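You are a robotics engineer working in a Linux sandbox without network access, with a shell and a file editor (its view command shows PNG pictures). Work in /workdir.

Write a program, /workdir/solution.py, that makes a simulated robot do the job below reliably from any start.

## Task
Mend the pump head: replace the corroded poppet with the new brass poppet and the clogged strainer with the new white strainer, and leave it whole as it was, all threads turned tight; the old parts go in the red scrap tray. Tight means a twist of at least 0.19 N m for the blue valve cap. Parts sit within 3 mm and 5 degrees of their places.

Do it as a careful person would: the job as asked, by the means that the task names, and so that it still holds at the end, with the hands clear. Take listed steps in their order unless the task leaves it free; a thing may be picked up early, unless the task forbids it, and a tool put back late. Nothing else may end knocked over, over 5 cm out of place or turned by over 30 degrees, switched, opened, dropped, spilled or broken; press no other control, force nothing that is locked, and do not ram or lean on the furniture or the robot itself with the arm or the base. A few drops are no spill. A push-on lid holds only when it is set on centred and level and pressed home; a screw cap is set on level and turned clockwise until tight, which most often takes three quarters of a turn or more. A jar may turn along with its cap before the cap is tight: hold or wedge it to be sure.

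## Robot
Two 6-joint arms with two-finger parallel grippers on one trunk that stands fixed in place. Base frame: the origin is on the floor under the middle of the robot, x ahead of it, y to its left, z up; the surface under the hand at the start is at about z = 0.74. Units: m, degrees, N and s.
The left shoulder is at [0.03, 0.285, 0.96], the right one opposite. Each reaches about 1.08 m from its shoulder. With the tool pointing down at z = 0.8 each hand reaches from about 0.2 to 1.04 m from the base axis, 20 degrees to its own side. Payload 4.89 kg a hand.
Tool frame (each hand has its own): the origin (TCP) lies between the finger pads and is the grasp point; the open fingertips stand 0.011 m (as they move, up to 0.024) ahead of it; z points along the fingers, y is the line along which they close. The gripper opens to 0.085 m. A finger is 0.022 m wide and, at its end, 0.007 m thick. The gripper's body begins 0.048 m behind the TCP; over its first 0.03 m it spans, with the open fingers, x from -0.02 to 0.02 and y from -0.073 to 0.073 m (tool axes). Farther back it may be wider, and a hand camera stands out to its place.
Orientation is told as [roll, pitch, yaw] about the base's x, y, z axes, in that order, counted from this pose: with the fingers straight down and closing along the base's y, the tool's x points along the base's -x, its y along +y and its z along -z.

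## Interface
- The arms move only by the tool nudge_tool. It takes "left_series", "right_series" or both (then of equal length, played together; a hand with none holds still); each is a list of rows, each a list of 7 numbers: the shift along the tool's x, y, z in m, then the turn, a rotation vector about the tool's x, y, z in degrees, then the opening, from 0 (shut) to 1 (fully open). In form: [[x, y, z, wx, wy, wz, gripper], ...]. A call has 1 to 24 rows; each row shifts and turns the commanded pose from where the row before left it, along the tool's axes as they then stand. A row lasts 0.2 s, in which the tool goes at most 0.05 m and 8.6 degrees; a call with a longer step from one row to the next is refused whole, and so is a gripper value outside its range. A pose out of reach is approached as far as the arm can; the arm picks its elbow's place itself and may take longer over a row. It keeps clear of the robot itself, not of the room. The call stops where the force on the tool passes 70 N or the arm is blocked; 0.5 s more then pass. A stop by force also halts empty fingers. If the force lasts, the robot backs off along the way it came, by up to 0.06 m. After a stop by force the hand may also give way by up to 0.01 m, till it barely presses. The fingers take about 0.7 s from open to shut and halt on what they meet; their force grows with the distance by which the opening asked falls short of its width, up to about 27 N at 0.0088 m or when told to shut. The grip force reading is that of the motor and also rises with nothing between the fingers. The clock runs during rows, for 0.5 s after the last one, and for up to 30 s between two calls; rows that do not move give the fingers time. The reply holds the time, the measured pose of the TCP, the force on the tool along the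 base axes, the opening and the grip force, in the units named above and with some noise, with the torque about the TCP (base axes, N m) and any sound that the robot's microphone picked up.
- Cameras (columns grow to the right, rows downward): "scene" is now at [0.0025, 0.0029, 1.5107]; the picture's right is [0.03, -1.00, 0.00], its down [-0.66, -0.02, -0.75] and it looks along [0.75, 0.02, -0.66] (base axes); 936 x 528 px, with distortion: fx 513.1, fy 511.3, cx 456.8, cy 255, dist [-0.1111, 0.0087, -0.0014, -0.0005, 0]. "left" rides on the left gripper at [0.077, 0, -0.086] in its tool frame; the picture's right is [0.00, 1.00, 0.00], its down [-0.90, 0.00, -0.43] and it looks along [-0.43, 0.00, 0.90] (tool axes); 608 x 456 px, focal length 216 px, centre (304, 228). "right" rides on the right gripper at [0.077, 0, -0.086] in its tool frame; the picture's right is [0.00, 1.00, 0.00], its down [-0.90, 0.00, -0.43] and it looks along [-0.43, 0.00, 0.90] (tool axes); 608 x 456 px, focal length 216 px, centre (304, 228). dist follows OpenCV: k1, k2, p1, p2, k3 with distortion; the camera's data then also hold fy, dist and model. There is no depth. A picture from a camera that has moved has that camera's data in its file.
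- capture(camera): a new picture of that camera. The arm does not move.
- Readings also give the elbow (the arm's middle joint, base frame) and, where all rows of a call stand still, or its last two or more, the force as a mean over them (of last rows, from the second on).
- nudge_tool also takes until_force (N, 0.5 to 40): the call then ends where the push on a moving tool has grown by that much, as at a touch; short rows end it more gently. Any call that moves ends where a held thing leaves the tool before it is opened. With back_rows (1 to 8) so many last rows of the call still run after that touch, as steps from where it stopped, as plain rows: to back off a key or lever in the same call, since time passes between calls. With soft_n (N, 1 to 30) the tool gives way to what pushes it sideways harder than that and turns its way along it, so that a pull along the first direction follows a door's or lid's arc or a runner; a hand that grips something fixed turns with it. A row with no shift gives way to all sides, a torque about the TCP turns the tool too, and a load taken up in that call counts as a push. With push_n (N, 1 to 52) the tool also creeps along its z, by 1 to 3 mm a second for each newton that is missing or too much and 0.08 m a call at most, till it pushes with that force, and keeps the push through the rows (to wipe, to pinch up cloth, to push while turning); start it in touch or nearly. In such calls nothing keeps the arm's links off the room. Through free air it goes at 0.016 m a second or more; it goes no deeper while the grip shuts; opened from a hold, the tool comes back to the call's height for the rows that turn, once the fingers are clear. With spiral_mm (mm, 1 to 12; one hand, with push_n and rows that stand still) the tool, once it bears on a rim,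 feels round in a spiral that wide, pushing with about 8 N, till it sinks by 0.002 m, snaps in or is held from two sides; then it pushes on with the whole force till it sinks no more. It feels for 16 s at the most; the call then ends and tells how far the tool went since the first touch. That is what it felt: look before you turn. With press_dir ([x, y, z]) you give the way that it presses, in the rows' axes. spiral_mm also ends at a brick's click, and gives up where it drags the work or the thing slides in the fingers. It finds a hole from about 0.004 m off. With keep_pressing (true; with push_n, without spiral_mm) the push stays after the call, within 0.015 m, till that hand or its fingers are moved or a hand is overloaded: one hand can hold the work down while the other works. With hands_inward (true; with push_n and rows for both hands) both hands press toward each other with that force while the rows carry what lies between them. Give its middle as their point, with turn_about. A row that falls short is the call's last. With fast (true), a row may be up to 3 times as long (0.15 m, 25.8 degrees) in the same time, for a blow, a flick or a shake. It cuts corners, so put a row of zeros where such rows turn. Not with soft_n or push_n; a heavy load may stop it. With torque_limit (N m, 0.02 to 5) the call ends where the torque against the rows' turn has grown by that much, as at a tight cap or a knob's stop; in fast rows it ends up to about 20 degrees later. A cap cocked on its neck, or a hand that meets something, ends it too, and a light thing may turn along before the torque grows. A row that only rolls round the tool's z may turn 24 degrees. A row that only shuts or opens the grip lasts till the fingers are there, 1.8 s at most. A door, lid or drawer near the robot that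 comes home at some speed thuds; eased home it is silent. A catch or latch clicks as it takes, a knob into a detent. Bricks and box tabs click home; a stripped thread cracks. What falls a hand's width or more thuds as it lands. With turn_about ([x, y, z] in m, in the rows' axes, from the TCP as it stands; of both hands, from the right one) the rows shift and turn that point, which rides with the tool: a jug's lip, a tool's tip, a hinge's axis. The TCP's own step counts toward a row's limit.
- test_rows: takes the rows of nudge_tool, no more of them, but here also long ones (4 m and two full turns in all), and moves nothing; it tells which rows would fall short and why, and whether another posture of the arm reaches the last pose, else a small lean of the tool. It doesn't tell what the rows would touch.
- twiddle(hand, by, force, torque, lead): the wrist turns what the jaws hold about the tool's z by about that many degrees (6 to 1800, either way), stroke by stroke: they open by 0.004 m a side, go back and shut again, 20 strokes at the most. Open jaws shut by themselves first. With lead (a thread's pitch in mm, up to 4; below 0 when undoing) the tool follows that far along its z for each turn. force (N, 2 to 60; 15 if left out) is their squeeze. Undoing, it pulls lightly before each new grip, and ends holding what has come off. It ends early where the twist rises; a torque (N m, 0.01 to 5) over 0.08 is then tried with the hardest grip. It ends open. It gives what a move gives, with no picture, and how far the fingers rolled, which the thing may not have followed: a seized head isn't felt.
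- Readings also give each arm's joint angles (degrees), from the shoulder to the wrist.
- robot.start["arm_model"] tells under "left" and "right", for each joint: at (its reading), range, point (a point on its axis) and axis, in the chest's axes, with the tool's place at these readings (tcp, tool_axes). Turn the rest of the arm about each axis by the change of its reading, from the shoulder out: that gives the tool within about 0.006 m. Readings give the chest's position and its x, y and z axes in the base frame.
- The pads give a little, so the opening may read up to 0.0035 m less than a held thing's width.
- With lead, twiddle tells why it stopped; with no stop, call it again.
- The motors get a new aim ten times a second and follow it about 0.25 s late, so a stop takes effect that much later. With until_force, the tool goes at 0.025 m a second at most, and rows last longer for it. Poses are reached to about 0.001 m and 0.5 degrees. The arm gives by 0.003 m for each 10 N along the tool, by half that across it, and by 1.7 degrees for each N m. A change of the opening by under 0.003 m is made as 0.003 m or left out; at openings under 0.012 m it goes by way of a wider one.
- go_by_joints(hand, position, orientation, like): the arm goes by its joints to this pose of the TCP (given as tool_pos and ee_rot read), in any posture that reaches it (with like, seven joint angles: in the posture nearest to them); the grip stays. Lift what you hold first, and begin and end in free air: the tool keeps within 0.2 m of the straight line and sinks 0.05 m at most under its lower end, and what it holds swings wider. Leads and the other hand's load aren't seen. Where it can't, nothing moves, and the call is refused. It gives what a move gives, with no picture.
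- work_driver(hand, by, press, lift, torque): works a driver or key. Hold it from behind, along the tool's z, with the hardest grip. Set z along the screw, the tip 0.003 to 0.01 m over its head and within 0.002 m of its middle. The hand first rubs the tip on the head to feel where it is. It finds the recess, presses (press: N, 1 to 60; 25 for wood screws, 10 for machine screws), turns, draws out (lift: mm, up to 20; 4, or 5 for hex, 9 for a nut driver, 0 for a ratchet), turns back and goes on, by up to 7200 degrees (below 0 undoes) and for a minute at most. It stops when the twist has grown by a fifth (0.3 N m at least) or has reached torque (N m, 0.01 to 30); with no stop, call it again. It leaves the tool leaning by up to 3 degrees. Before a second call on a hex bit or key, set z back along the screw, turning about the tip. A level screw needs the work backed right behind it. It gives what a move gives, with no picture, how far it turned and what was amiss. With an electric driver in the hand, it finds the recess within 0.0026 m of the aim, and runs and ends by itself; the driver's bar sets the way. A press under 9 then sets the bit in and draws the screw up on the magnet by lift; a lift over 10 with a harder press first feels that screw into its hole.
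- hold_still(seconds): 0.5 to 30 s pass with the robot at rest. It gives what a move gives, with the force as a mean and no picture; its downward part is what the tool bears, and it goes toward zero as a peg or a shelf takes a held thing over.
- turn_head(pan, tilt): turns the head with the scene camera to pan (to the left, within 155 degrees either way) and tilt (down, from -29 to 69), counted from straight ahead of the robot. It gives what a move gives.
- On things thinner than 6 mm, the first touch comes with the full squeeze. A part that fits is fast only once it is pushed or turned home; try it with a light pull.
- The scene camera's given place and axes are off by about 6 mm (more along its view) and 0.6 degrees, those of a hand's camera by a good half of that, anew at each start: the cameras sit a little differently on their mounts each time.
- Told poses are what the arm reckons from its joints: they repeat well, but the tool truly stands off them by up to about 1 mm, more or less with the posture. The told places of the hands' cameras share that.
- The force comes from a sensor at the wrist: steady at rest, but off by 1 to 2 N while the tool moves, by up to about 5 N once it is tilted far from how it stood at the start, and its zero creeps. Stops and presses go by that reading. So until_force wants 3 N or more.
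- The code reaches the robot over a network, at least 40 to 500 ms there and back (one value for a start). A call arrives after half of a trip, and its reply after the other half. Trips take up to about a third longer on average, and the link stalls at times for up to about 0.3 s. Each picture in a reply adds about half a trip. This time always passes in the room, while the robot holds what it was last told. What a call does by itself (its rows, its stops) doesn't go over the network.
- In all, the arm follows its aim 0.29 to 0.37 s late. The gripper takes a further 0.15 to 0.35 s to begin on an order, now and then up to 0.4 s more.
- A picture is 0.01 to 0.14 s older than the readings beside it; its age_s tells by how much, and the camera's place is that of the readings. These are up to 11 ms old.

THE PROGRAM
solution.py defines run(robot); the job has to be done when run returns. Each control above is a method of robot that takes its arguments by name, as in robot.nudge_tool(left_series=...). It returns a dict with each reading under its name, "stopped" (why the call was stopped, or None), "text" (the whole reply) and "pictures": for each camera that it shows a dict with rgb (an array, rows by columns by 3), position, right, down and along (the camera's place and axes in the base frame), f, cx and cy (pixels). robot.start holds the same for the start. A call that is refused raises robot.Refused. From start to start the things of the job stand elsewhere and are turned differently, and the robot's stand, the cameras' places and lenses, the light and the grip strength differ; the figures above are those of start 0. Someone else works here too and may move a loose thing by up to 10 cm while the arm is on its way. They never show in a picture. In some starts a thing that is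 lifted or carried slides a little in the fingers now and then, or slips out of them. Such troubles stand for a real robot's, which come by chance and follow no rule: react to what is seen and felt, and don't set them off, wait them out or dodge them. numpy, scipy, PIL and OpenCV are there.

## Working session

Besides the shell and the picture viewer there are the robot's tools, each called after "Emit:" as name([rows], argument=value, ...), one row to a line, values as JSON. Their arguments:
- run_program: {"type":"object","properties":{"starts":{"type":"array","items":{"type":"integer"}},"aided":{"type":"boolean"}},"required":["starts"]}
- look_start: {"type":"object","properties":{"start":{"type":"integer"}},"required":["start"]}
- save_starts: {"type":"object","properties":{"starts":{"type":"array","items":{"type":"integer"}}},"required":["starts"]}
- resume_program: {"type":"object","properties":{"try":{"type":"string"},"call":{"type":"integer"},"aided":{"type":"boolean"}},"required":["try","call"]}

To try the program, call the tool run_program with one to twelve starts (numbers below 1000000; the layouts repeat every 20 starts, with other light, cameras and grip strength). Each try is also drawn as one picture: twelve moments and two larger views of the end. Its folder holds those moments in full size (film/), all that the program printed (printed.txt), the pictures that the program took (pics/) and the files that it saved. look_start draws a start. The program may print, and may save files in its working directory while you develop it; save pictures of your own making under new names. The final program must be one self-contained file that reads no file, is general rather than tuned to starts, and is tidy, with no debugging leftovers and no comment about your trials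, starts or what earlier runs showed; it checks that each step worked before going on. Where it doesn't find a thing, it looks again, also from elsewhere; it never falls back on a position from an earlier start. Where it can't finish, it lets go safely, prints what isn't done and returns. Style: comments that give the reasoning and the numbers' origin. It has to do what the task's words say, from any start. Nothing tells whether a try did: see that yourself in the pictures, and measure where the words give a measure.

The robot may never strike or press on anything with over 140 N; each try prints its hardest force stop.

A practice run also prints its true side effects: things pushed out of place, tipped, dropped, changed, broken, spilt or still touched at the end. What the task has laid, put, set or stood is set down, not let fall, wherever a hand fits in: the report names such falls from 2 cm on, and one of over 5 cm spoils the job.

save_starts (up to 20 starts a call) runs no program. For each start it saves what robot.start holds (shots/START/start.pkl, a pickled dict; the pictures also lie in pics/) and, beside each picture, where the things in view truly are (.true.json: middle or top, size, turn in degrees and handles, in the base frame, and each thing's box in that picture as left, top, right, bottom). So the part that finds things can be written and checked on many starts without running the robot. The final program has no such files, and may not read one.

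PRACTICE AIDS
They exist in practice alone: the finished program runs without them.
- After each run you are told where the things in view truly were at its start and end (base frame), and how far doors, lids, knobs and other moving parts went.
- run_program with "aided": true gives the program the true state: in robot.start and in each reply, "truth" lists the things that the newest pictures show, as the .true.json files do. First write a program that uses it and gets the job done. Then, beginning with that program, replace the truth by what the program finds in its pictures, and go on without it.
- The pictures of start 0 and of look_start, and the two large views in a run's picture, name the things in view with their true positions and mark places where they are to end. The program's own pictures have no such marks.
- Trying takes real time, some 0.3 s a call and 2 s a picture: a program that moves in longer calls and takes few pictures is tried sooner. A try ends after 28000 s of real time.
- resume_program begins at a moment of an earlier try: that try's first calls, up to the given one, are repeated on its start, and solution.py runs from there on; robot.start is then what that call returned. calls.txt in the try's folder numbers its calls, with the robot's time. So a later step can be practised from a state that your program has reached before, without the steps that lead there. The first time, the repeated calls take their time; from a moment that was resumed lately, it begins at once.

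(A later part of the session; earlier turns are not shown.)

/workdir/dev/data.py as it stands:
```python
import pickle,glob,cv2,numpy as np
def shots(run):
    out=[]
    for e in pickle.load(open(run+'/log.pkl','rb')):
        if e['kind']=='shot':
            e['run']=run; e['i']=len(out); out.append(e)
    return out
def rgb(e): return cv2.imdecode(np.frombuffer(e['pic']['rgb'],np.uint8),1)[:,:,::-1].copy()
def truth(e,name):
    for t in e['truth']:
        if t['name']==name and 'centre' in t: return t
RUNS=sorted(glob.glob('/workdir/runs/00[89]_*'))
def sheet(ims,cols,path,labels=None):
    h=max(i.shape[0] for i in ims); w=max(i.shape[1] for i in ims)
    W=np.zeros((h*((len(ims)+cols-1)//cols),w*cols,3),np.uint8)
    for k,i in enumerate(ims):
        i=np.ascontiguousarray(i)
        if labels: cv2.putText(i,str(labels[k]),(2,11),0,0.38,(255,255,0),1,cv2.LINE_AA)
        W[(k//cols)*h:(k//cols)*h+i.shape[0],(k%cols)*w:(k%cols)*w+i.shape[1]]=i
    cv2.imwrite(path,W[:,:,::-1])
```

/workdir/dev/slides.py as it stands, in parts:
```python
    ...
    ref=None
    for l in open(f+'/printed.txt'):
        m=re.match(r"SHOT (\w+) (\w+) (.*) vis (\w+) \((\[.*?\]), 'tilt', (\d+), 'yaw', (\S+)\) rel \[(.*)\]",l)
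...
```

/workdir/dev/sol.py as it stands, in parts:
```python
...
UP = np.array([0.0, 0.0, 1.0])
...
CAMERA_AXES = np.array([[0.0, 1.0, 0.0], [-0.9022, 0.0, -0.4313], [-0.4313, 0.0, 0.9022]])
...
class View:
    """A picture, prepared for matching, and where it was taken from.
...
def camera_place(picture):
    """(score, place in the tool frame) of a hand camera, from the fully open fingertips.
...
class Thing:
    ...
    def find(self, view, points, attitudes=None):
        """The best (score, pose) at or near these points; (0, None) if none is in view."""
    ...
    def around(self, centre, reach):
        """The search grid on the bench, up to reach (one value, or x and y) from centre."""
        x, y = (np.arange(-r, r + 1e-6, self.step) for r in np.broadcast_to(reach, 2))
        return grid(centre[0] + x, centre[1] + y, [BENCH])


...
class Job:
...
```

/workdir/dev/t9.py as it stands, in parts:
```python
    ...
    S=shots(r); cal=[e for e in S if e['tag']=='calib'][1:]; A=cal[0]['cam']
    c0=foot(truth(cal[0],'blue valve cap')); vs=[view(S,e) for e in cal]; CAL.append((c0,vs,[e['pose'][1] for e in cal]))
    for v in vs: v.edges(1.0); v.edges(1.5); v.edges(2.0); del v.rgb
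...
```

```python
                arm = self.take_from_pump(part) if part.place == 'pump' else self.take_from_bench(part, last)
                if arm is None:
                    continue
                upright = arm.load_axis[2] < -0.999
                if goal == 'pump' and arm is last and upright and self.insert(next(misses)):
                    continue
                if goal == 'tray' and self.set_down(arm, lambda: self.tray_landing(arm)):
                    continue
                self.set_down(arm, lambda: self.bench_landing(arm, last, toward))
            except Slipped:
                self.note_slip(part)
        raise Stuck(f'the {part.name} could not be brought to the {goal}')

    def note_slip(self, part):
        print(f'The {part.name} slipped out of the fingers.')
        arm = next(arm for arm in self.arms if arm.load)
        arm.load = None
        part.place, part.pose = None, np.array([*arm.pos[:2], BENCH, 0, 0])
        self.robot.hold_still(seconds=3)        # till it has stopped rolling
        arm.rise(0.03)

    def seated(self, part):
        """Feel whether the part's top is where it belongs, to 1.5 mm: half of what is allowed."""
        top = self.well[2] + part.seat + part.height
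        height = self.feel_top(top)
        return height is not None and abs(height - tip_reach(0) - top) < 0.0015

    def stroke(self, start, end, **options):
        """Grip the cap at one yaw, turn it to another and open again.  False if it was stopped."""
        arm = self.main
        arm.roll_to(start)
        arm.settle(self.well + UP * (WELL - 0.01))
        arm.grip(0)
        if abs(arm.read('opening') - self.cap.width) > 0.004:
            raise Stuck('the cap is not between the fingers')
        whole = arm.roll_to(end, PITCH, 12, **options)
        arm.grip(self.cap.gap)
        return whole

    def unscrew(self):
        """Turn the cap back until it stands loose on the neck, three pitches above tight."""
        for strokes in (4, 2, 2):       # four strokes are a little over three turns
            if not self.over_pump(self.well[2] + WELL - 0.01, self.cap.gap):
                break
            for _ in range(strokes):
                self.stroke(*STROKE, torque_limit=1.5)
            self.main.rise(0.04)
            if self.seated(self.cap):
                return
        raise Stuck('the cap does not unscrew')

    def screw(self):
        """Run the loose cap down and tighten it.  False if it doesn't end tight and as low as it was."""
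        arm = self.main
        if not self.over_pump(self.well[2] + WELL - 0.01, self.cap.gap):
            return False
        # It runs with under 0.1 N m.  The thread may take up to a turn to catch.
        tight = False
        if not all(self.stroke(*STROKE[::-1], torque_limit=0.12) for _ in range(6)):
            # The twist then grows by some 0.02 N m a degree: go on in small steps, from a new grip.
            arm.roll_to(30)
            arm.settle(self.well + UP * (WELL - 0.01))
            zero = arm.read('torque')[2]
            arm.grip(0)
            twists = []
            for yaw in np.arange(28.5, -45, -1.5):
                arm.roll_to(yaw)
                twists.append(arm.read('torque')[2] - zero)
                tight = min(twists[-2:]) > TIGHT - 0.04 and twists[-1] > TIGHT
                if tight or twists[-1] > 2 * TIGHT:
                    break
            arm.grip(self.cap.gap)
        arm.rise(0.04)
        height = self.feel_top(self.well[2] + WELL)
        return tight and height is not None and abs(height - self.cap_touch) < 0.0012

    def close_pump(self):
        for _ in range(3):
            self.carry(self.cap, 'pump')
            if self.screw():
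                return
            self.unscrew()
            self.carry(self.cap, 'bench')
        raise Stuck('the cap does not screw down tight')

    def survey(self):
        self.find_cameras()
        self.find_pump()
        # Nothing is taken apart before all that is needed has been seen from close by.
        for thing in (self.tray, self.new_poppet, self.new_strainer):
            self.search(thing)

    def open_pump(self):
        self.unscrew()
        self.carry(self.cap, 'bench')

    def check_scrap(self):
        for part in (self.old_strainer, self.old_poppet):
            self.search(self.tray)
            self.search(part)
            self.carry(part, 'tray')

    def steps(self):
        return [('find the pump and the parts', self.survey),
                ('take off the cap', self.open_pump),
                ('scrap the clogged strainer', lambda: self.carry(self.old_strainer, 'tray')),
                ('take out the spring', lambda: self.carry(self.spring, 'bench')),
                ('scrap the corroded poppet', lambda: self.carry(self.old_poppet, 'tray')),
                ('fit the brass poppet', lambda: self.carry(self.new_poppet, 'pump')),
                ('refit the spring', lambda: self.carry(self.spring, 'pump')),
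                ('fit the white strainer', lambda: self.carry(self.new_strainer, 'pump')),
                ('screw the cap tight', self.close_pump),
                ('see that the old parts are in the tray', self.check_scrap)]

    def withdraw(self):
        """Leave the hands empty and clear; what one still holds is lowered until it is borne."""
        for arm in self.arms:
            if arm.load:
                arm.feel_down(BENCH + 0.02)
                self.release(arm)
            elif arm.pos[2] < 0.95:
                arm.grip(max(arm.gap, arm.read('opening') + 0.01))
                arm.rise(0.04)
        for arm in self.arms:
            self.park(arm)


def run(robot):
    job = Job(robot)
    steps = job.steps()
    try:
        while steps:
            steps[0][1]()
            print(f'Done: {steps.pop(0)[0]}.')
    except (Stuck, robot.Refused) as trouble:
        print(f'Stopped: {trouble}.  Not done: {"; ".join(name for name, _ in steps)}.')
    try:
        job.withdraw()
    except (Stuck, Slipped, robot.Refused) as trouble:
        print(f'The hands could not be drawn back: {trouble}.')
```

```text
New file created successfully at /workdir/dev/sol.py
```

```bash
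cd /workdir/dev; sed -i "s/        self.cap_touch = None .*/&\n        self.mirages = {}       # for each thing, where it seemed to be but a closer look found nothing/" sol.py
sed -i "s/arm.go(way, 0.045, \*\*({} if arm.load else {}))/arm.go(way, 0.045)/" sol.py
cat > off.py <<'E'
# offline helpers around the real solution
from data import *
import sol,os,time
from sol import *
class Fake:
    start=pickle.load(open('/workdir/shots/0/start.pkl','rb'))
def job(pump=None):
    j=Job(Fake)
    if pump is not None: j.well=np.array([pump[0],pump[1],0.852])
    return j
J=job()
PART={'blue valve cap':'cap','white strainer':'new_strainer','clogged strainer':'old_strainer','valve spring':'spring','brass poppet':'new_poppet','corroded poppet':'old_poppet'}
def pic(e): return dict(e['pic'],rgb=rgb(e))
_M=pickle.load(open('mounts2.pkl','rb')) if os.path.exists('mounts2.pkl') else {}
def mount(S,cam):
    k=(S[0]['run'],cam)
    if k not in _M:
        V=[e for e in S if e['cam']==cam and e['opening']>0.084][:7]
        _M[k]=np.median([camera_place(pic(e))[1] for e in V],0); pickle.dump(_M,open('mounts2.pkl','wb'))
    return _M[k]
def view(S,e):
    if e['cam']=='scene': return View(pic(e))
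    p,R=e['pose']; return View(pic(e),p+R@mount(S,e['cam']),CAMERA_AXES@R.T)
def foot(t): return np.array([*t['centre'][:2],t['foot_top_z'][0]])
np.set_printoptions(precision=2,suppress=True,linewidth=200)
E
cat > u1.py <<'E'
from off import *
for r in RUNS:
    S=shots(r); pump=foot(truth(S[4],'blue valve cap')); j=job(pump)
    o=f'{r[-8:]}'
    for e in S[1:3]:
        sc,m=camera_place(pic(e)); o+=f" {e['cam']} {sc:.2f} {(m-mount(S,e['cam']))*1000}"
    v=view(S,S[0]); t0=time.time()
    sc,p=j.cap.find(v,j.cap.around((0.82,0),(0.2,0.4))+UP*0.116,[(0,0)]); o+=f' | cap {sc:.2f} {(p[:2]-pump[:2])*1000}'
    L=eval([x for x in open(r+'/printed.txt') if x.startswith('leaflet')][0][8:])
    sc,p=j.leaflet.find(v,j.leaflet.around(j.well+[0.3,0,0],(0.2,0.45))); o+=f" leaf {sc:.2f} {(p[:2]-L['centre'][:2])*1000} {p[3]-L['yaw']-90:.0f} t{time.time()-t0:.1f}"
    print(o); o='     '
    for vv in(v,view(S,S[3])):
      for th,f in((j.tray,pump+[0.03,-0.27,0]),(j.new_poppet,foot(truth(S[0],'brass poppet'))),(j.new_strainer,foot(truth(S[0],'white strainer')))):
        t0=time.time(); sc,p=th.find(vv,th.around(j.well,(0.25,0.6))); o+=f' | {th.name[:5]} {sc:.2f} {np.round((p[:2]-f[:2])*1000)} {p[3]:.0f} {p[4]:.0f} t{time.time()-t0:.1f}'
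    print(o)
E
export OMP_NUM_THREADS=1; time python u1.py
```

```text
Still running in the background as job /tmp/bash_jobs.1000/05ee422b7a9a (pid 2749).
```

```bash
cd /workdir; ls; ls dev; ls runs; cat /tmp/bash_jobs.1000/05ee422b7a9a/stdout | tail -80; cat /tmp/bash_jobs.1000/05ee422b7a9a/rc; ps aux | grep python | head
```

```text
dev
pics
runs
shots
solution.py
start0
cal.pkl
cal.py
common.py
data.py
e1.py
e2.py
e3.py
e4.py
e5.py
e6.py
geo.py
lib.py
mont.py
mounts.pkl
mounts2.pkl
off.py
proto.py
r0.pkl
r1.pkl
slides.py
sol.py
spring.pkl
t1.py
t2.py
t3.py
t4.py
t4r.py
t5.py
t6.py
t7.py
t8.py
t9.py
tip.py
u1.py
v1.py
v2.py
vis.py
002_start0
003_start0
004_start0
005_start0
006_start0
007_start0
008_start1
008_start6
008_start9
009_start10
009_start12
009_start2
009_start3
009_start4
009_start5
009_start7
009_start8
010_start10
011_start10
012_start10
agent     2782  0.0  0.0   4320  2644 ?        S    09:22   0:00 grep pythoncat: /tmp/bash_jobs.1000/05ee422b7a9a/rc: No such file or directory
```

```bash
cd /workdir; sed -n 1,480p dev/sol.py
```

```text
"""Mend the pump head.

Under its blue cap the pump holds the strainer, and inside that a spring on the
stem of the poppet.  The program unscrews the cap, takes these three out, puts
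the two old parts in the scrap tray, fits the new poppet, the spring and the
new strainer, and screws the cap tight.

Things are found by laying their known outline and colour over a picture.  A
loose thing may be moved at any time, so it is looked at again right before it
is gripped.  Whether a part is held, seated or tight is felt: by the opening of
the fingers, by the height at which something is touched, and by the torque.

Units are m, degrees and N; positions are in the base frame unless noted.
Sizes of the parts and of the pump are measured on them; those of the gripper
and the cameras are the robot's own figures.
"""
import itertools

import cv2
import numpy as np
from scipy.spatial.transform import Rotation

UP = np.array([0.0, 0.0, 1.0])
BENCH = 0.74                # height of the bench top
PUMP_TALL = 0.165           # from the bench to the top of the tight cap
WELL = 0.053                # from the top of the tight cap down to the floor of the well
NECK = 0.010                # from that floor up to the rim of the neck
PITCH = 0.002               # of the cap's thread, which is three turns long

FULL = 0.085                # widest opening of the fingers
STROKE = (-140.0, 150.0)    # yaws between which the wrist turns, 10 or more short of its stops
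MARGIN = 0.012              # room kept to everything while travelling
HOVER = 0.06                # looks are taken from this far over the grip: above any part
TOUCH = 4.0                 # a touch, safely over the 3 N that the wrist can tell
SLIDE = 0.028               # a part can't have slid farther down the pads and still be held
TIGHT = 0.33                # N m: the 0.19 asked for, and ample allowance for the wrist's error

CAMERA = np.array([0.077, 0.0, -0.086])     # the hand camera's nominal place, tool frame
CAMERA_AXES = np.array([[0.0, 1.0, 0.0], [-0.9022, 0.0, -0.4313], [-0.4313, 0.0, 0.9022]])


class Stuck(Exception):
    """The job can't go on."""


class Slipped(Exception):
    """What was held has left the fingers."""


# ---------------------------------------------------------------- geometry

def grid(*axes):
    """Every combination of the given values, one in each row."""
    return np.stack(np.meshgrid(*axes), -1).reshape(-1, len(axes)).astype(float)


def unit(vectors):
    return vectors / np.maximum(np.linalg.norm(vectors, axis=-1, keepdims=True), 1e-9)


def apart(a, b):
    """Distance as seen from above."""
    return np.hypot(a[..., 0] - b[..., 0], a[..., 1] - b[..., 1])


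def heading(angle):
    """The level direction at this angle from the base's x."""
    angle = np.radians(angle)
    return np.stack([np.cos(angle), np.sin(angle), np.zeros_like(angle)], -1)


def wrap(angle):
    return (angle + 180) % 360 - 180


def from_rpy(rpy):
    """The tool's axes, as columns, from the robot's roll, pitch and yaw."""
    return Rotation.from_euler('xyz', rpy, degrees=True).as_matrix() @ np.diag([-1.0, 1.0, -1.0])


def tool_axes(yaw=0.0, lean=0.0):
    """Fingers down, leant about their closing line (over 0 lowers the camera), then yawed."""
    return from_rpy([0.0, -lean, yaw])


def yaw_lean(rot):
    yaw = np.degrees(np.arctan2(-rot[0, 1], rot[1, 1]))
    return yaw, np.degrees(np.arctan2(rot[:, 2] @ heading(yaw), -rot[2, 2]))


def tip_reach(opening):
    """How far the fingertips stand ahead of the TCP: their linkage swings in an arc."""
    return 0.024 - 0.013 * (opening / FULL) ** 2.6


def room(balls, blocks):
    """The least gap between balls (x, y, z, radius) and blocks that stand on the floor.

    A block is (x, y, heading, half length, half width, rounding, height of its top).
    """
    offset = balls[:, None, :2] - blocks[:, :2]
    local = (offset[..., 0] + 1j * offset[..., 1]) * np.exp(-1j * np.radians(blocks[:, 2]))
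    beside = np.hypot(np.maximum(abs(local.real) - blocks[:, 3], 0),
                      np.maximum(abs(local.imag) - blocks[:, 4], 0)) - blocks[:, 5]
    above = balls[:, 2:3] - blocks[:, 6]
    return (np.hypot(np.maximum(beside, 0), np.maximum(above, 0)) - balls[:, 3:]).min()


def climb(score, start, span):
    """Best (score, point) near start, on a grid that shrinks to 1/20 of span."""
    span = np.array(span, float)
    steps = grid(*[np.linspace(-s, s, 5) if s else [0] for s in span])
    for shrink in 0.6 ** np.arange(7):
        points = start + steps * shrink
        scores = score(points)
        start = points[scores.argmax()]
    return scores.max(), start


# ---------------------------------------------------------------- seeing

class View:
    """A picture, prepared for matching, and where it was taken from.

    Pixels are complex numbers: column + 1j * row.
    """

    def __init__(self, picture, place=None, axes=None):
        self.picture = picture
        self.place = np.array(picture['position']) if place is None else place
        self.axes = np.array([picture[k] for k in ('right', 'down', 'along')]) if axes is None else axes
        rgb = picture['rgb'].astype(np.float32)

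        # Edges: the squared gradient keeps an edge's direction and drops its sign.  Divided by
        # the contrast around it, it is alike in shadow and light; the 5 keeps the grain down.
        smooth = cv2.GaussianBlur(rgb, (0, 0), 1.3)
        slope = (cv2.Scharr(smooth, -1, 1, 0) + 1j * cv2.Scharr(smooth, -1, 0, 1)) / 32
        edges = (slope ** 2).sum(2) / (cv2.GaussianBlur((abs(slope) ** 2).sum(2), (0, 0), 3) + 5)
        edges /= np.sqrt(np.maximum(abs(edges), 1e-6))
        self.edges = np.dstack([edges.real, edges.imag]).astype(np.float32)

        # Busy: near 1 where fine detail is well over the 1.5 % of the bench's own mottling.
        fine, coarse = (cv2.GaussianBlur(rgb.mean(2), (0, 0), blur) for blur in (0.8, 2))
        detail = cv2.GaussianBlur((fine - coarse) ** 2, (0, 0), 1.2) / (coarse + 40) ** 2
        self.busy = detail / (detail + 0.015 ** 2)

        # Tint: log(red / green) and log(blue / green), less the cast that the grey bench shows.
        log = np.log(cv2.GaussianBlur(rgb, (0, 0), 0.8) + 8)
        self.tint = log[..., [0, 2]] - log[..., [1]]
        bench = self.pixels(grid(np.arange(0.6, 1.0, 0.01), np.arange(-0.6, 0.6, 0.01), [BENCH]))
        lit = bench[self.sample(rgb, bench).min(1) > 45]
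        if len(lit):
            self.tint -= np.median(self.sample(self.tint, lit), 0)

    def pixels(self, points):
        local = (points - self.place) @ self.axes.T
        depth = np.maximum(local[..., 2], 0.01)
        x, y = local[..., 0] / depth, local[..., 1] / depth
        if 'dist' in self.picture:
            k1, k2, p1, p2, k3 = self.picture['dist']
            r2 = np.minimum(x * x + y * y, 2)       # far outside the picture the model folds back
            bulge = 1 + r2 * (k1 + r2 * (k2 + r2 * k3))
            x, y = (x * bulge + 2 * p1 * x * y + p2 * (r2 + 2 * x * x),
                    y * bulge + 2 * p2 * x * y + p1 * (r2 + 2 * y * y))
        f, cx, cy = (self.picture[k] for k in ('f', 'cx', 'cy'))
        return cx - 0.5 + f * x + 1j * (cy - 0.5 + self.picture.get('fy', f) * y)

    def shows(self, points):
        rows, columns = self.busy.shape
        px = self.pixels(points)
        return (px.real > 0) & (px.real < columns) & (px.imag > 0) & (px.imag < rows)

    @staticmethod
    def sample(image, px):
        """The image's values at these pixels; 0 outside it."""
        chunks = np.array_split(px.reshape(len(px), -1), 1 + len(px) // 30000)  # OpenCV's limit
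        values = [cv2.remap(image, c.real.astype(np.float32), c.imag.astype(np.float32),
                            cv2.INTER_LINEAR) for c in chunks]
        return np.concatenate(values).reshape(px.shape + image.shape[2:])

    def follows(self, lines):
        """How well edges follow the lines [guess, line, point, xyz]: 0 by chance, 1 well."""
        px = self.pixels(lines)
        step = np.diff(px, axis=-1)
        edges = self.sample(self.edges, px[..., 1:] - step / 2)
        length = np.maximum(abs(step), 1e-6)
        across = -step ** 2 / length
        return (edges[..., 0] * across.real + edges[..., 1] * across.imag).sum((1, 2)) / length.sum((1, 2))

    def likeness(self, points, tint):
        """How well the points [guess, point, xyz] have the tint (two means, two spreads)."""
        off = (self.sample(self.tint, self.pixels(points)) - tint[:2]) / tint[2:]
        return np.exp(-0.5 * (off ** 2).sum(-1)).mean(1)


def camera_place(picture):
    """(score, place in the tool frame) of a hand camera, from the fully open fingertips.

    The camera sits some 3 mm off its nominal place, more than the fits allow.  Its turn is off
    too, but that matters little near the fingertips, where the parts are measured.
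    """
    inner, outer = FULL / 2, FULL / 2 + 0.007
    edges = [((0.011, outer, 0.001), (0.011, outer, 0.006)),            # the back of the finger
             ((0.0098, inner + 0.001, 0.0098), (0.0098, outer - 0.001, 0.0098)),    # its round corner
             ((0.007, inner, 0.011), (-0.007, inner, 0.011)),           # the end of the pad
             ((-0.011, inner, 0.007), (-0.011, inner, -0.007)),         # its far side
             ((-0.011, inner, -0.007), (-0.011, inner, -0.020))]
    finger = np.array([np.linspace(a, b, 9) for a, b in edges])
    fingers = np.concatenate([finger, finger * [1, -1, 1]])
    view = View(picture, CAMERA, CAMERA_AXES)
    # Shifts are counted across and along the line of sight, as the latter shows least.
    sight = unit(-CAMERA)
    ways = np.array([[0, 1, 0], np.cross(sight, [0, 1, 0]), sight])

    def score(shifts):
        return view.follows(fingers - (shifts @ ways)[:, None, None])

    steps = np.linspace(-0.009, 0.009, 19)
    shifts = grid(steps, steps, steps[::3])
    best, shift = climb(score, shifts[score(shifts).argmax()], [0.001, 0.001, 0.003])
    return best, CAMERA + shift @ ways


class Thing:
    """Something to be found.  Its pose is (x, y, height of what it rests on, heading, tilt)."""

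    step = 0.004        # of the search grid; a match fades over about as much
    attitudes = [(0, 0)]
    pose = None

    def find(self, view, points, attitudes=None):
        """The best (score, pose) at or near these points; (0, None) if none is in view."""
        points = points[view.shows(points)]
        if len(points):
            points = points[self.promising(view, points)]
        if not len(points):
            return 0.0, None
        poses = np.concatenate([np.c_[points, np.tile(attitude, (len(points), 1))]
                                for attitude in attitudes or self.attitudes])
        scores = np.concatenate([self.score(view, some, 5)
                                 for some in np.array_split(poses, 1 + len(poses) // 3000)])
        fits = []
        for _ in range(4):      # the coarse grid may rank the true peak below a few others
            pose = poses[scores.argmax()]
            span = [self.step, self.step, 0, self.turn_span(pose), 0]
            fits.append(climb(lambda some: self.score(view, some, 11), pose, span))
            scores[(apart(poses, pose) < 3 * self.step) & (poses[:, 4] == pose[4])] = -1
        return max(fits, key=lambda fit: fit[0])

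    def around(self, centre, reach):
        """The search grid on the bench, up to reach (one value, or x and y) from centre."""
        x, y = (np.arange(-r, r + 1e-6, self.step) for r in np.broadcast_to(reach, 2))
        return grid(centre[0] + x, centre[1] + y, [BENCH])


class Fixture(Thing):
    """The tray or the leaflet: a four-cornered outline, and the blocks to keep clear of."""

    step = 0.008
    attitudes = [(angle, 0) for angle in range(-42, 43, 6)]

    def __init__(self, name, corners, tint, blocks, enough):
        self.name, self.corners, self.enough = name, np.array(corners), enough
        self.tint, self.own_blocks = np.array(tint), np.array(blocks)

    @staticmethod
    def placed(points, poses):
        """Points [point, xyz] of its own frame, at each of the poses."""
        turned = (points[:, 0] + 1j * points[:, 1]) * np.exp(1j * np.radians(poses[:, 3:4]))
        heights = np.broadcast_to(points[:, 2], turned.shape)
        return poses[:, None, :3] + np.stack([turned.real, turned.imag, heights], -1)

    def promising(self, view, points):
        return np.ones(len(points), bool)

    def turn_span(self, pose):
        return 4

    def score(self, view, poses, count):
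        rim = np.linspace(self.corners, np.roll(self.corners, 1, 0), 2 * count, axis=1).reshape(-1, 3)
        lines = self.placed(rim, poses).reshape(len(poses), 4, -1, 3)
        inside = self.placed(0.9 * rim[::2] + 0.1 * rim.mean(0), poses)
        return view.follows(lines) * np.sqrt(view.likeness(inside, self.tint))

    def blocks(self):
        middles = self.placed(self.own_blocks, self.pose[None])[0]
        return [(x, y, self.pose[3], half_x, half_y, 0, top)
                for (x, y, top), (half_x, half_y) in zip(middles, self.own_blocks[:, 3:])]


class Part(Thing):
    """A round part: cylinders (radius, from, to) along its axis, counted from its foot."""

    def __init__(self, name, cylinders, tint, enough, width, hold, seat, lying=90):
        self.name, self.cylinders, self.tint = name, cylinders, np.array(tint)
        self.enough = enough    # the score from which a match is believed
        self.width = width      # between the pads
        self.hold = hold        # the TCP's height over its foot when it is gripped standing
        self.seat = seat        # the height of its foot over the floor of the pump's well
        self.radius, self.height = cylinders[0][0], cylinders[-1][2]
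        self.attitudes = [(0, 0)] + [(angle, lying) for angle in range(-180, 180, 15)]
        self.gap = min(FULL, width + 0.024)     # the opening with which it is approached
        self.place = None       # 'pump', 'bench', 'tray' or 'hand'; None if unknown

    def ends(self, poses):
        """The foot and the axis at these poses."""
        tilt = np.radians(poses[..., 4:])
        level = heading(poses[..., 3]) * np.sin(tilt)
        return poses[..., :3] + UP * self.radius * np.sin(tilt) - level * self.height / 2, level + UP * np.cos(tilt)

    def rings(self, view, poses):
        """For each pose the camera's distance from the axis, its height along it, and a function
        that gives points by radius, height and angle (0 toward the camera)."""
        foot, axis = self.ends(poses)
        along = ((view.place - foot) * axis).sum(1, keepdims=True)
        beside = view.place - foot - along * axis
        front = unit(beside)
        side = np.cross(axis, front)

        def points(radius, height, angle):
            return (foot[:, None] + np.asarray(height)[..., None] * axis[:, None]
                    + radius * np.cos(angle)[..., None] * front[:, None]
                    + radius * np.sin(angle)[..., None] * side[:, None])

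        return np.linalg.norm(beside, axis=1, keepdims=True), along, points

    def promising(self, view, points):
        return view.likeness((points + UP * self.radius)[:, None], self.tint) > 0.05

    def turn_span(self, pose):
        return 10 if pose[4] else 0

    def score(self, view, poses, count):
        distance, along, points = self.rings(view, poses)
        sweep = np.linspace(-1, 1, count)
        lines, skin = [], []
        for radius, low, high in self.cylinders:
            seen = np.arccos(radius / np.maximum(distance, radius))     # half the side that shows
            for end, faces in ((low, along < low), (high, along > high)):
                lines += [points(radius, end, seen * sweep),
                          points(radius, end, np.pi + (np.pi - seen) * sweep * faces)]
            lines += [points(radius, np.linspace(low, high, count), way * seen + 0 * sweep) for way in (-1, 1)]
            skin += [points(radius, z, np.array([-0.7, 0, 0.7])) for z in np.linspace(low, high, 5)[1:-1]]
        outline = view.follows(np.stack(lines, 1))
        return self.shape(view, poses, outline) * np.sqrt(view.likeness(np.concatenate(skin, 1), self.tint))

    def shape(self, view, poses, outline):
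        return outline

    def blocks(self):
        x, y, floor, angle, tilt = self.pose
        if tilt:
            return [(x, y, angle, self.height / 2, self.radius, 0, floor + 2 * self.radius)]
        return [(x, y, 0, 0, 0, self.radius, floor + self.height)]


class Spring(Part):
    """Bright wire has the bench's grey and a ragged outline, but is busy where the bench is calm."""

    def promising(self, view, points):
        return view.sample(view.busy, view.pixels(points + UP * self.radius)) > 0.2

    def shape(self, view, poses, outline):
        points = self.rings(view, poses)[2]
        angles = np.arange(6) * np.pi / 3
        coils = np.concatenate([points(0.7 * self.radius, z, angles)
                                for z in np.linspace(0.008, self.height, 4)], 1)
        # The surroundings: a ring of pixels round both ends, 4 px clear of the blurred outline.
        foot, axis = self.ends(poses)
        low, high = view.pixels(foot), view.pixels(foot + axis * self.height)
        scale = view.picture['f'] / ((foot + axis * self.height / 2 - view.place) @ view.axes[2])
        out = (1.25 * self.radius * scale + 4) * np.exp(1j * np.angle(high - low))
        fan = out[:, None] * np.exp(1j * np.linspace(-np.pi / 2, np.pi / 2, 7))
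        ring = np.c_[high[:, None] + fan, low[:, None] - fan, ((low + high) / 2)[:, None] + fan[:, [0, -1]]]
        busy = view.sample(view.busy, view.pixels(coils)).mean(1) - view.sample(view.busy, ring).mean(1)
        return 0.4 * outline + 0.8 * busy


# ---------------------------------------------------------------- moving

class Arm:
    """One arm.  The robot takes relative moves, so the commanded pose is kept track of here."""

    def __init__(self, robot, name):
        self.robot, self.name, self.reply = robot, name, robot.start
        self.side = 1 if name == 'left' else -1
        self.base = np.add(robot.start['arm_model'][name]['point'][0], robot.start['chest position'])
        self.pos, self.rot = self.measured()
        self.gap = FULL
        self.camera = CAMERA
        self.load = self.load_foot = self.load_axis = None      # what it holds, in the tool frame

    def read(self, key):
        return self.reply[f'{self.name}_{key}']

    def measured(self):
        return np.array(self.read('tool_pos')), from_rpy(self.read('ee_rot'))

    def picture(self):
        return self.robot.capture(camera=self.name)['pictures'][self.name]

    def look(self):
        pos, rot = self.measured()
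        return View(self.picture(), pos + rot @ self.camera, CAMERA_AXES @ rot.T)

    def wrist(self, pos, rot):
        """Where the forearm ends at this pose.  The lengths are those of the arm's model: 0.242
        from the TCP to the last bend, 0.134 across and 0.1 along the plane of the arm."""
        bend = pos - 0.242 * rot[:, 2]
        out = bend - self.base
        swing = np.arctan2(out[1], out[0]) + self.side * np.arcsin(min(1, 0.134 / np.hypot(*out[:2])))
        across = heading(np.degrees(swing) + 90)
        return bend - across * (out @ across) - 0.1 * unit(np.cross(rot[:, 2], across))

    def spare(self, pos, rot):
        """How much farther the arm, 0.817 from shoulder to wrist, could stretch at this pose."""
        return 0.817 - np.linalg.norm(self.wrist(pos, rot) - self.base)

    def balls(self, pos, rot, gap):
        """Balls (x, y, z, radius) that cover the fingers, the gripper, its camera and the wrist."""
        half = gap / 2
        balls = [(0, 0, -0.075, 0.03), (0, 0, -0.11, 0.042), (0, 0, -0.15, 0.042), (0, 0, -0.2, 0.05),
                 (0, 0, -0.25, 0.06), (0.077, 0, -0.095, 0.03)]
        for way in (-1, 1):
            balls += [(0, way * (half + 0.002), tip_reach(gap) - 0.012, 0.012),
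                      (0, way * (half + 0.01), -0.015, 0.017),
                      (0, way * (half + 0.06) / 2, -0.04, 0.02), (0, way * 0.053, -0.065, 0.022)]
        balls = np.array(balls)
        return np.vstack([np.c_[pos + balls[:, :3] @ rot.T, balls[:, 3]], [*self.wrist(pos, rot), 0.065]])

    def load_points(self, pos, rot):
        """The middles and rims of both ends of the held part, as balls without size."""
        angles = np.arange(8)[:, None] * np.pi / 4
        rim = np.cos(angles) * [0, 1, 0] + np.sin(angles) * np.cross(self.load_axis, [0, 1, 0])
        points = [self.load_foot + self.load_axis * z + radius * np.vstack([rim, [0, 0, 0]])
                  for radius, z in ((self.load.radius, 0), (self.load.cylinders[-1][0], self.load.height))]
        return np.c_[pos + np.concatenate(points) @ rot.T, np.zeros(18)]

    def send(self, rows, **options):
        """Play rows (shift, turn).  False if they were cut short; Slipped if the load is gone."""
        series = [[*map(float, row), self.gap / FULL] for row in rows]
        self.reply = self.robot.nudge_tool(**{f'{self.name}_series': series}, **options)
        whole = not self.reply['stopped'] and 'out of reach' not in self.reply['text']
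        if not whole or 'push_n' in options:
            self.pos, self.rot = self.measured()
        if self.load and self.read('opening') < self.gap + 0.003:
            raise Slipped
        return whole

    def play(self, poses, **options):
        """One row to each pose (pos, rot) in turn, in calls of at most 24 rows."""
        for first in range(0, len(poses), 24):
            rows = []
            for pos, rot in poses[first:first + 24]:
                turn = Rotation.from_matrix(self.rot.T @ rot).as_rotvec(degrees=True)
                rows.append([*(self.rot.T @ (pos - self.pos)), *turn])
                self.pos, self.rot = pos, rot
            if not self.send(rows, **options):
                return False
        return True

    def go(self, way, step=0.04, **options):
        """Straight from pose to pose, in rows within the robot's limits, then come to rest."""
        poses = [(self.pos, self.rot)]
        for pos, rot in way:
            from_pos, from_rot = poses[-1]
            turn = Rotation.from_matrix(from_rot.T @ rot).as_rotvec(degrees=True)
            count = 1 + int(max(np.linalg.norm(pos - from_pos) / step, np.linalg.norm(turn) / 8))
            poses += [(from_pos + (pos - from_pos) * share,
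                       from_rot @ Rotation.from_rotvec(turn * share, degrees=True).as_matrix())
                      for share in np.arange(1, count + 1) / count]
        return self.play(poses[1:] + poses[-1:], **options)

    def rise(self, by, step=0.015, **options):
        return self.go([(self.pos + UP * by, self.rot)], step, **options)

    def feel_down(self, lowest):
        """Sink slowly.  The TCP's height where something is touched, None if nothing is."""
        if self.rise(lowest - self.pos[2], 0.003, until_force=TOUCH):
            return None
```

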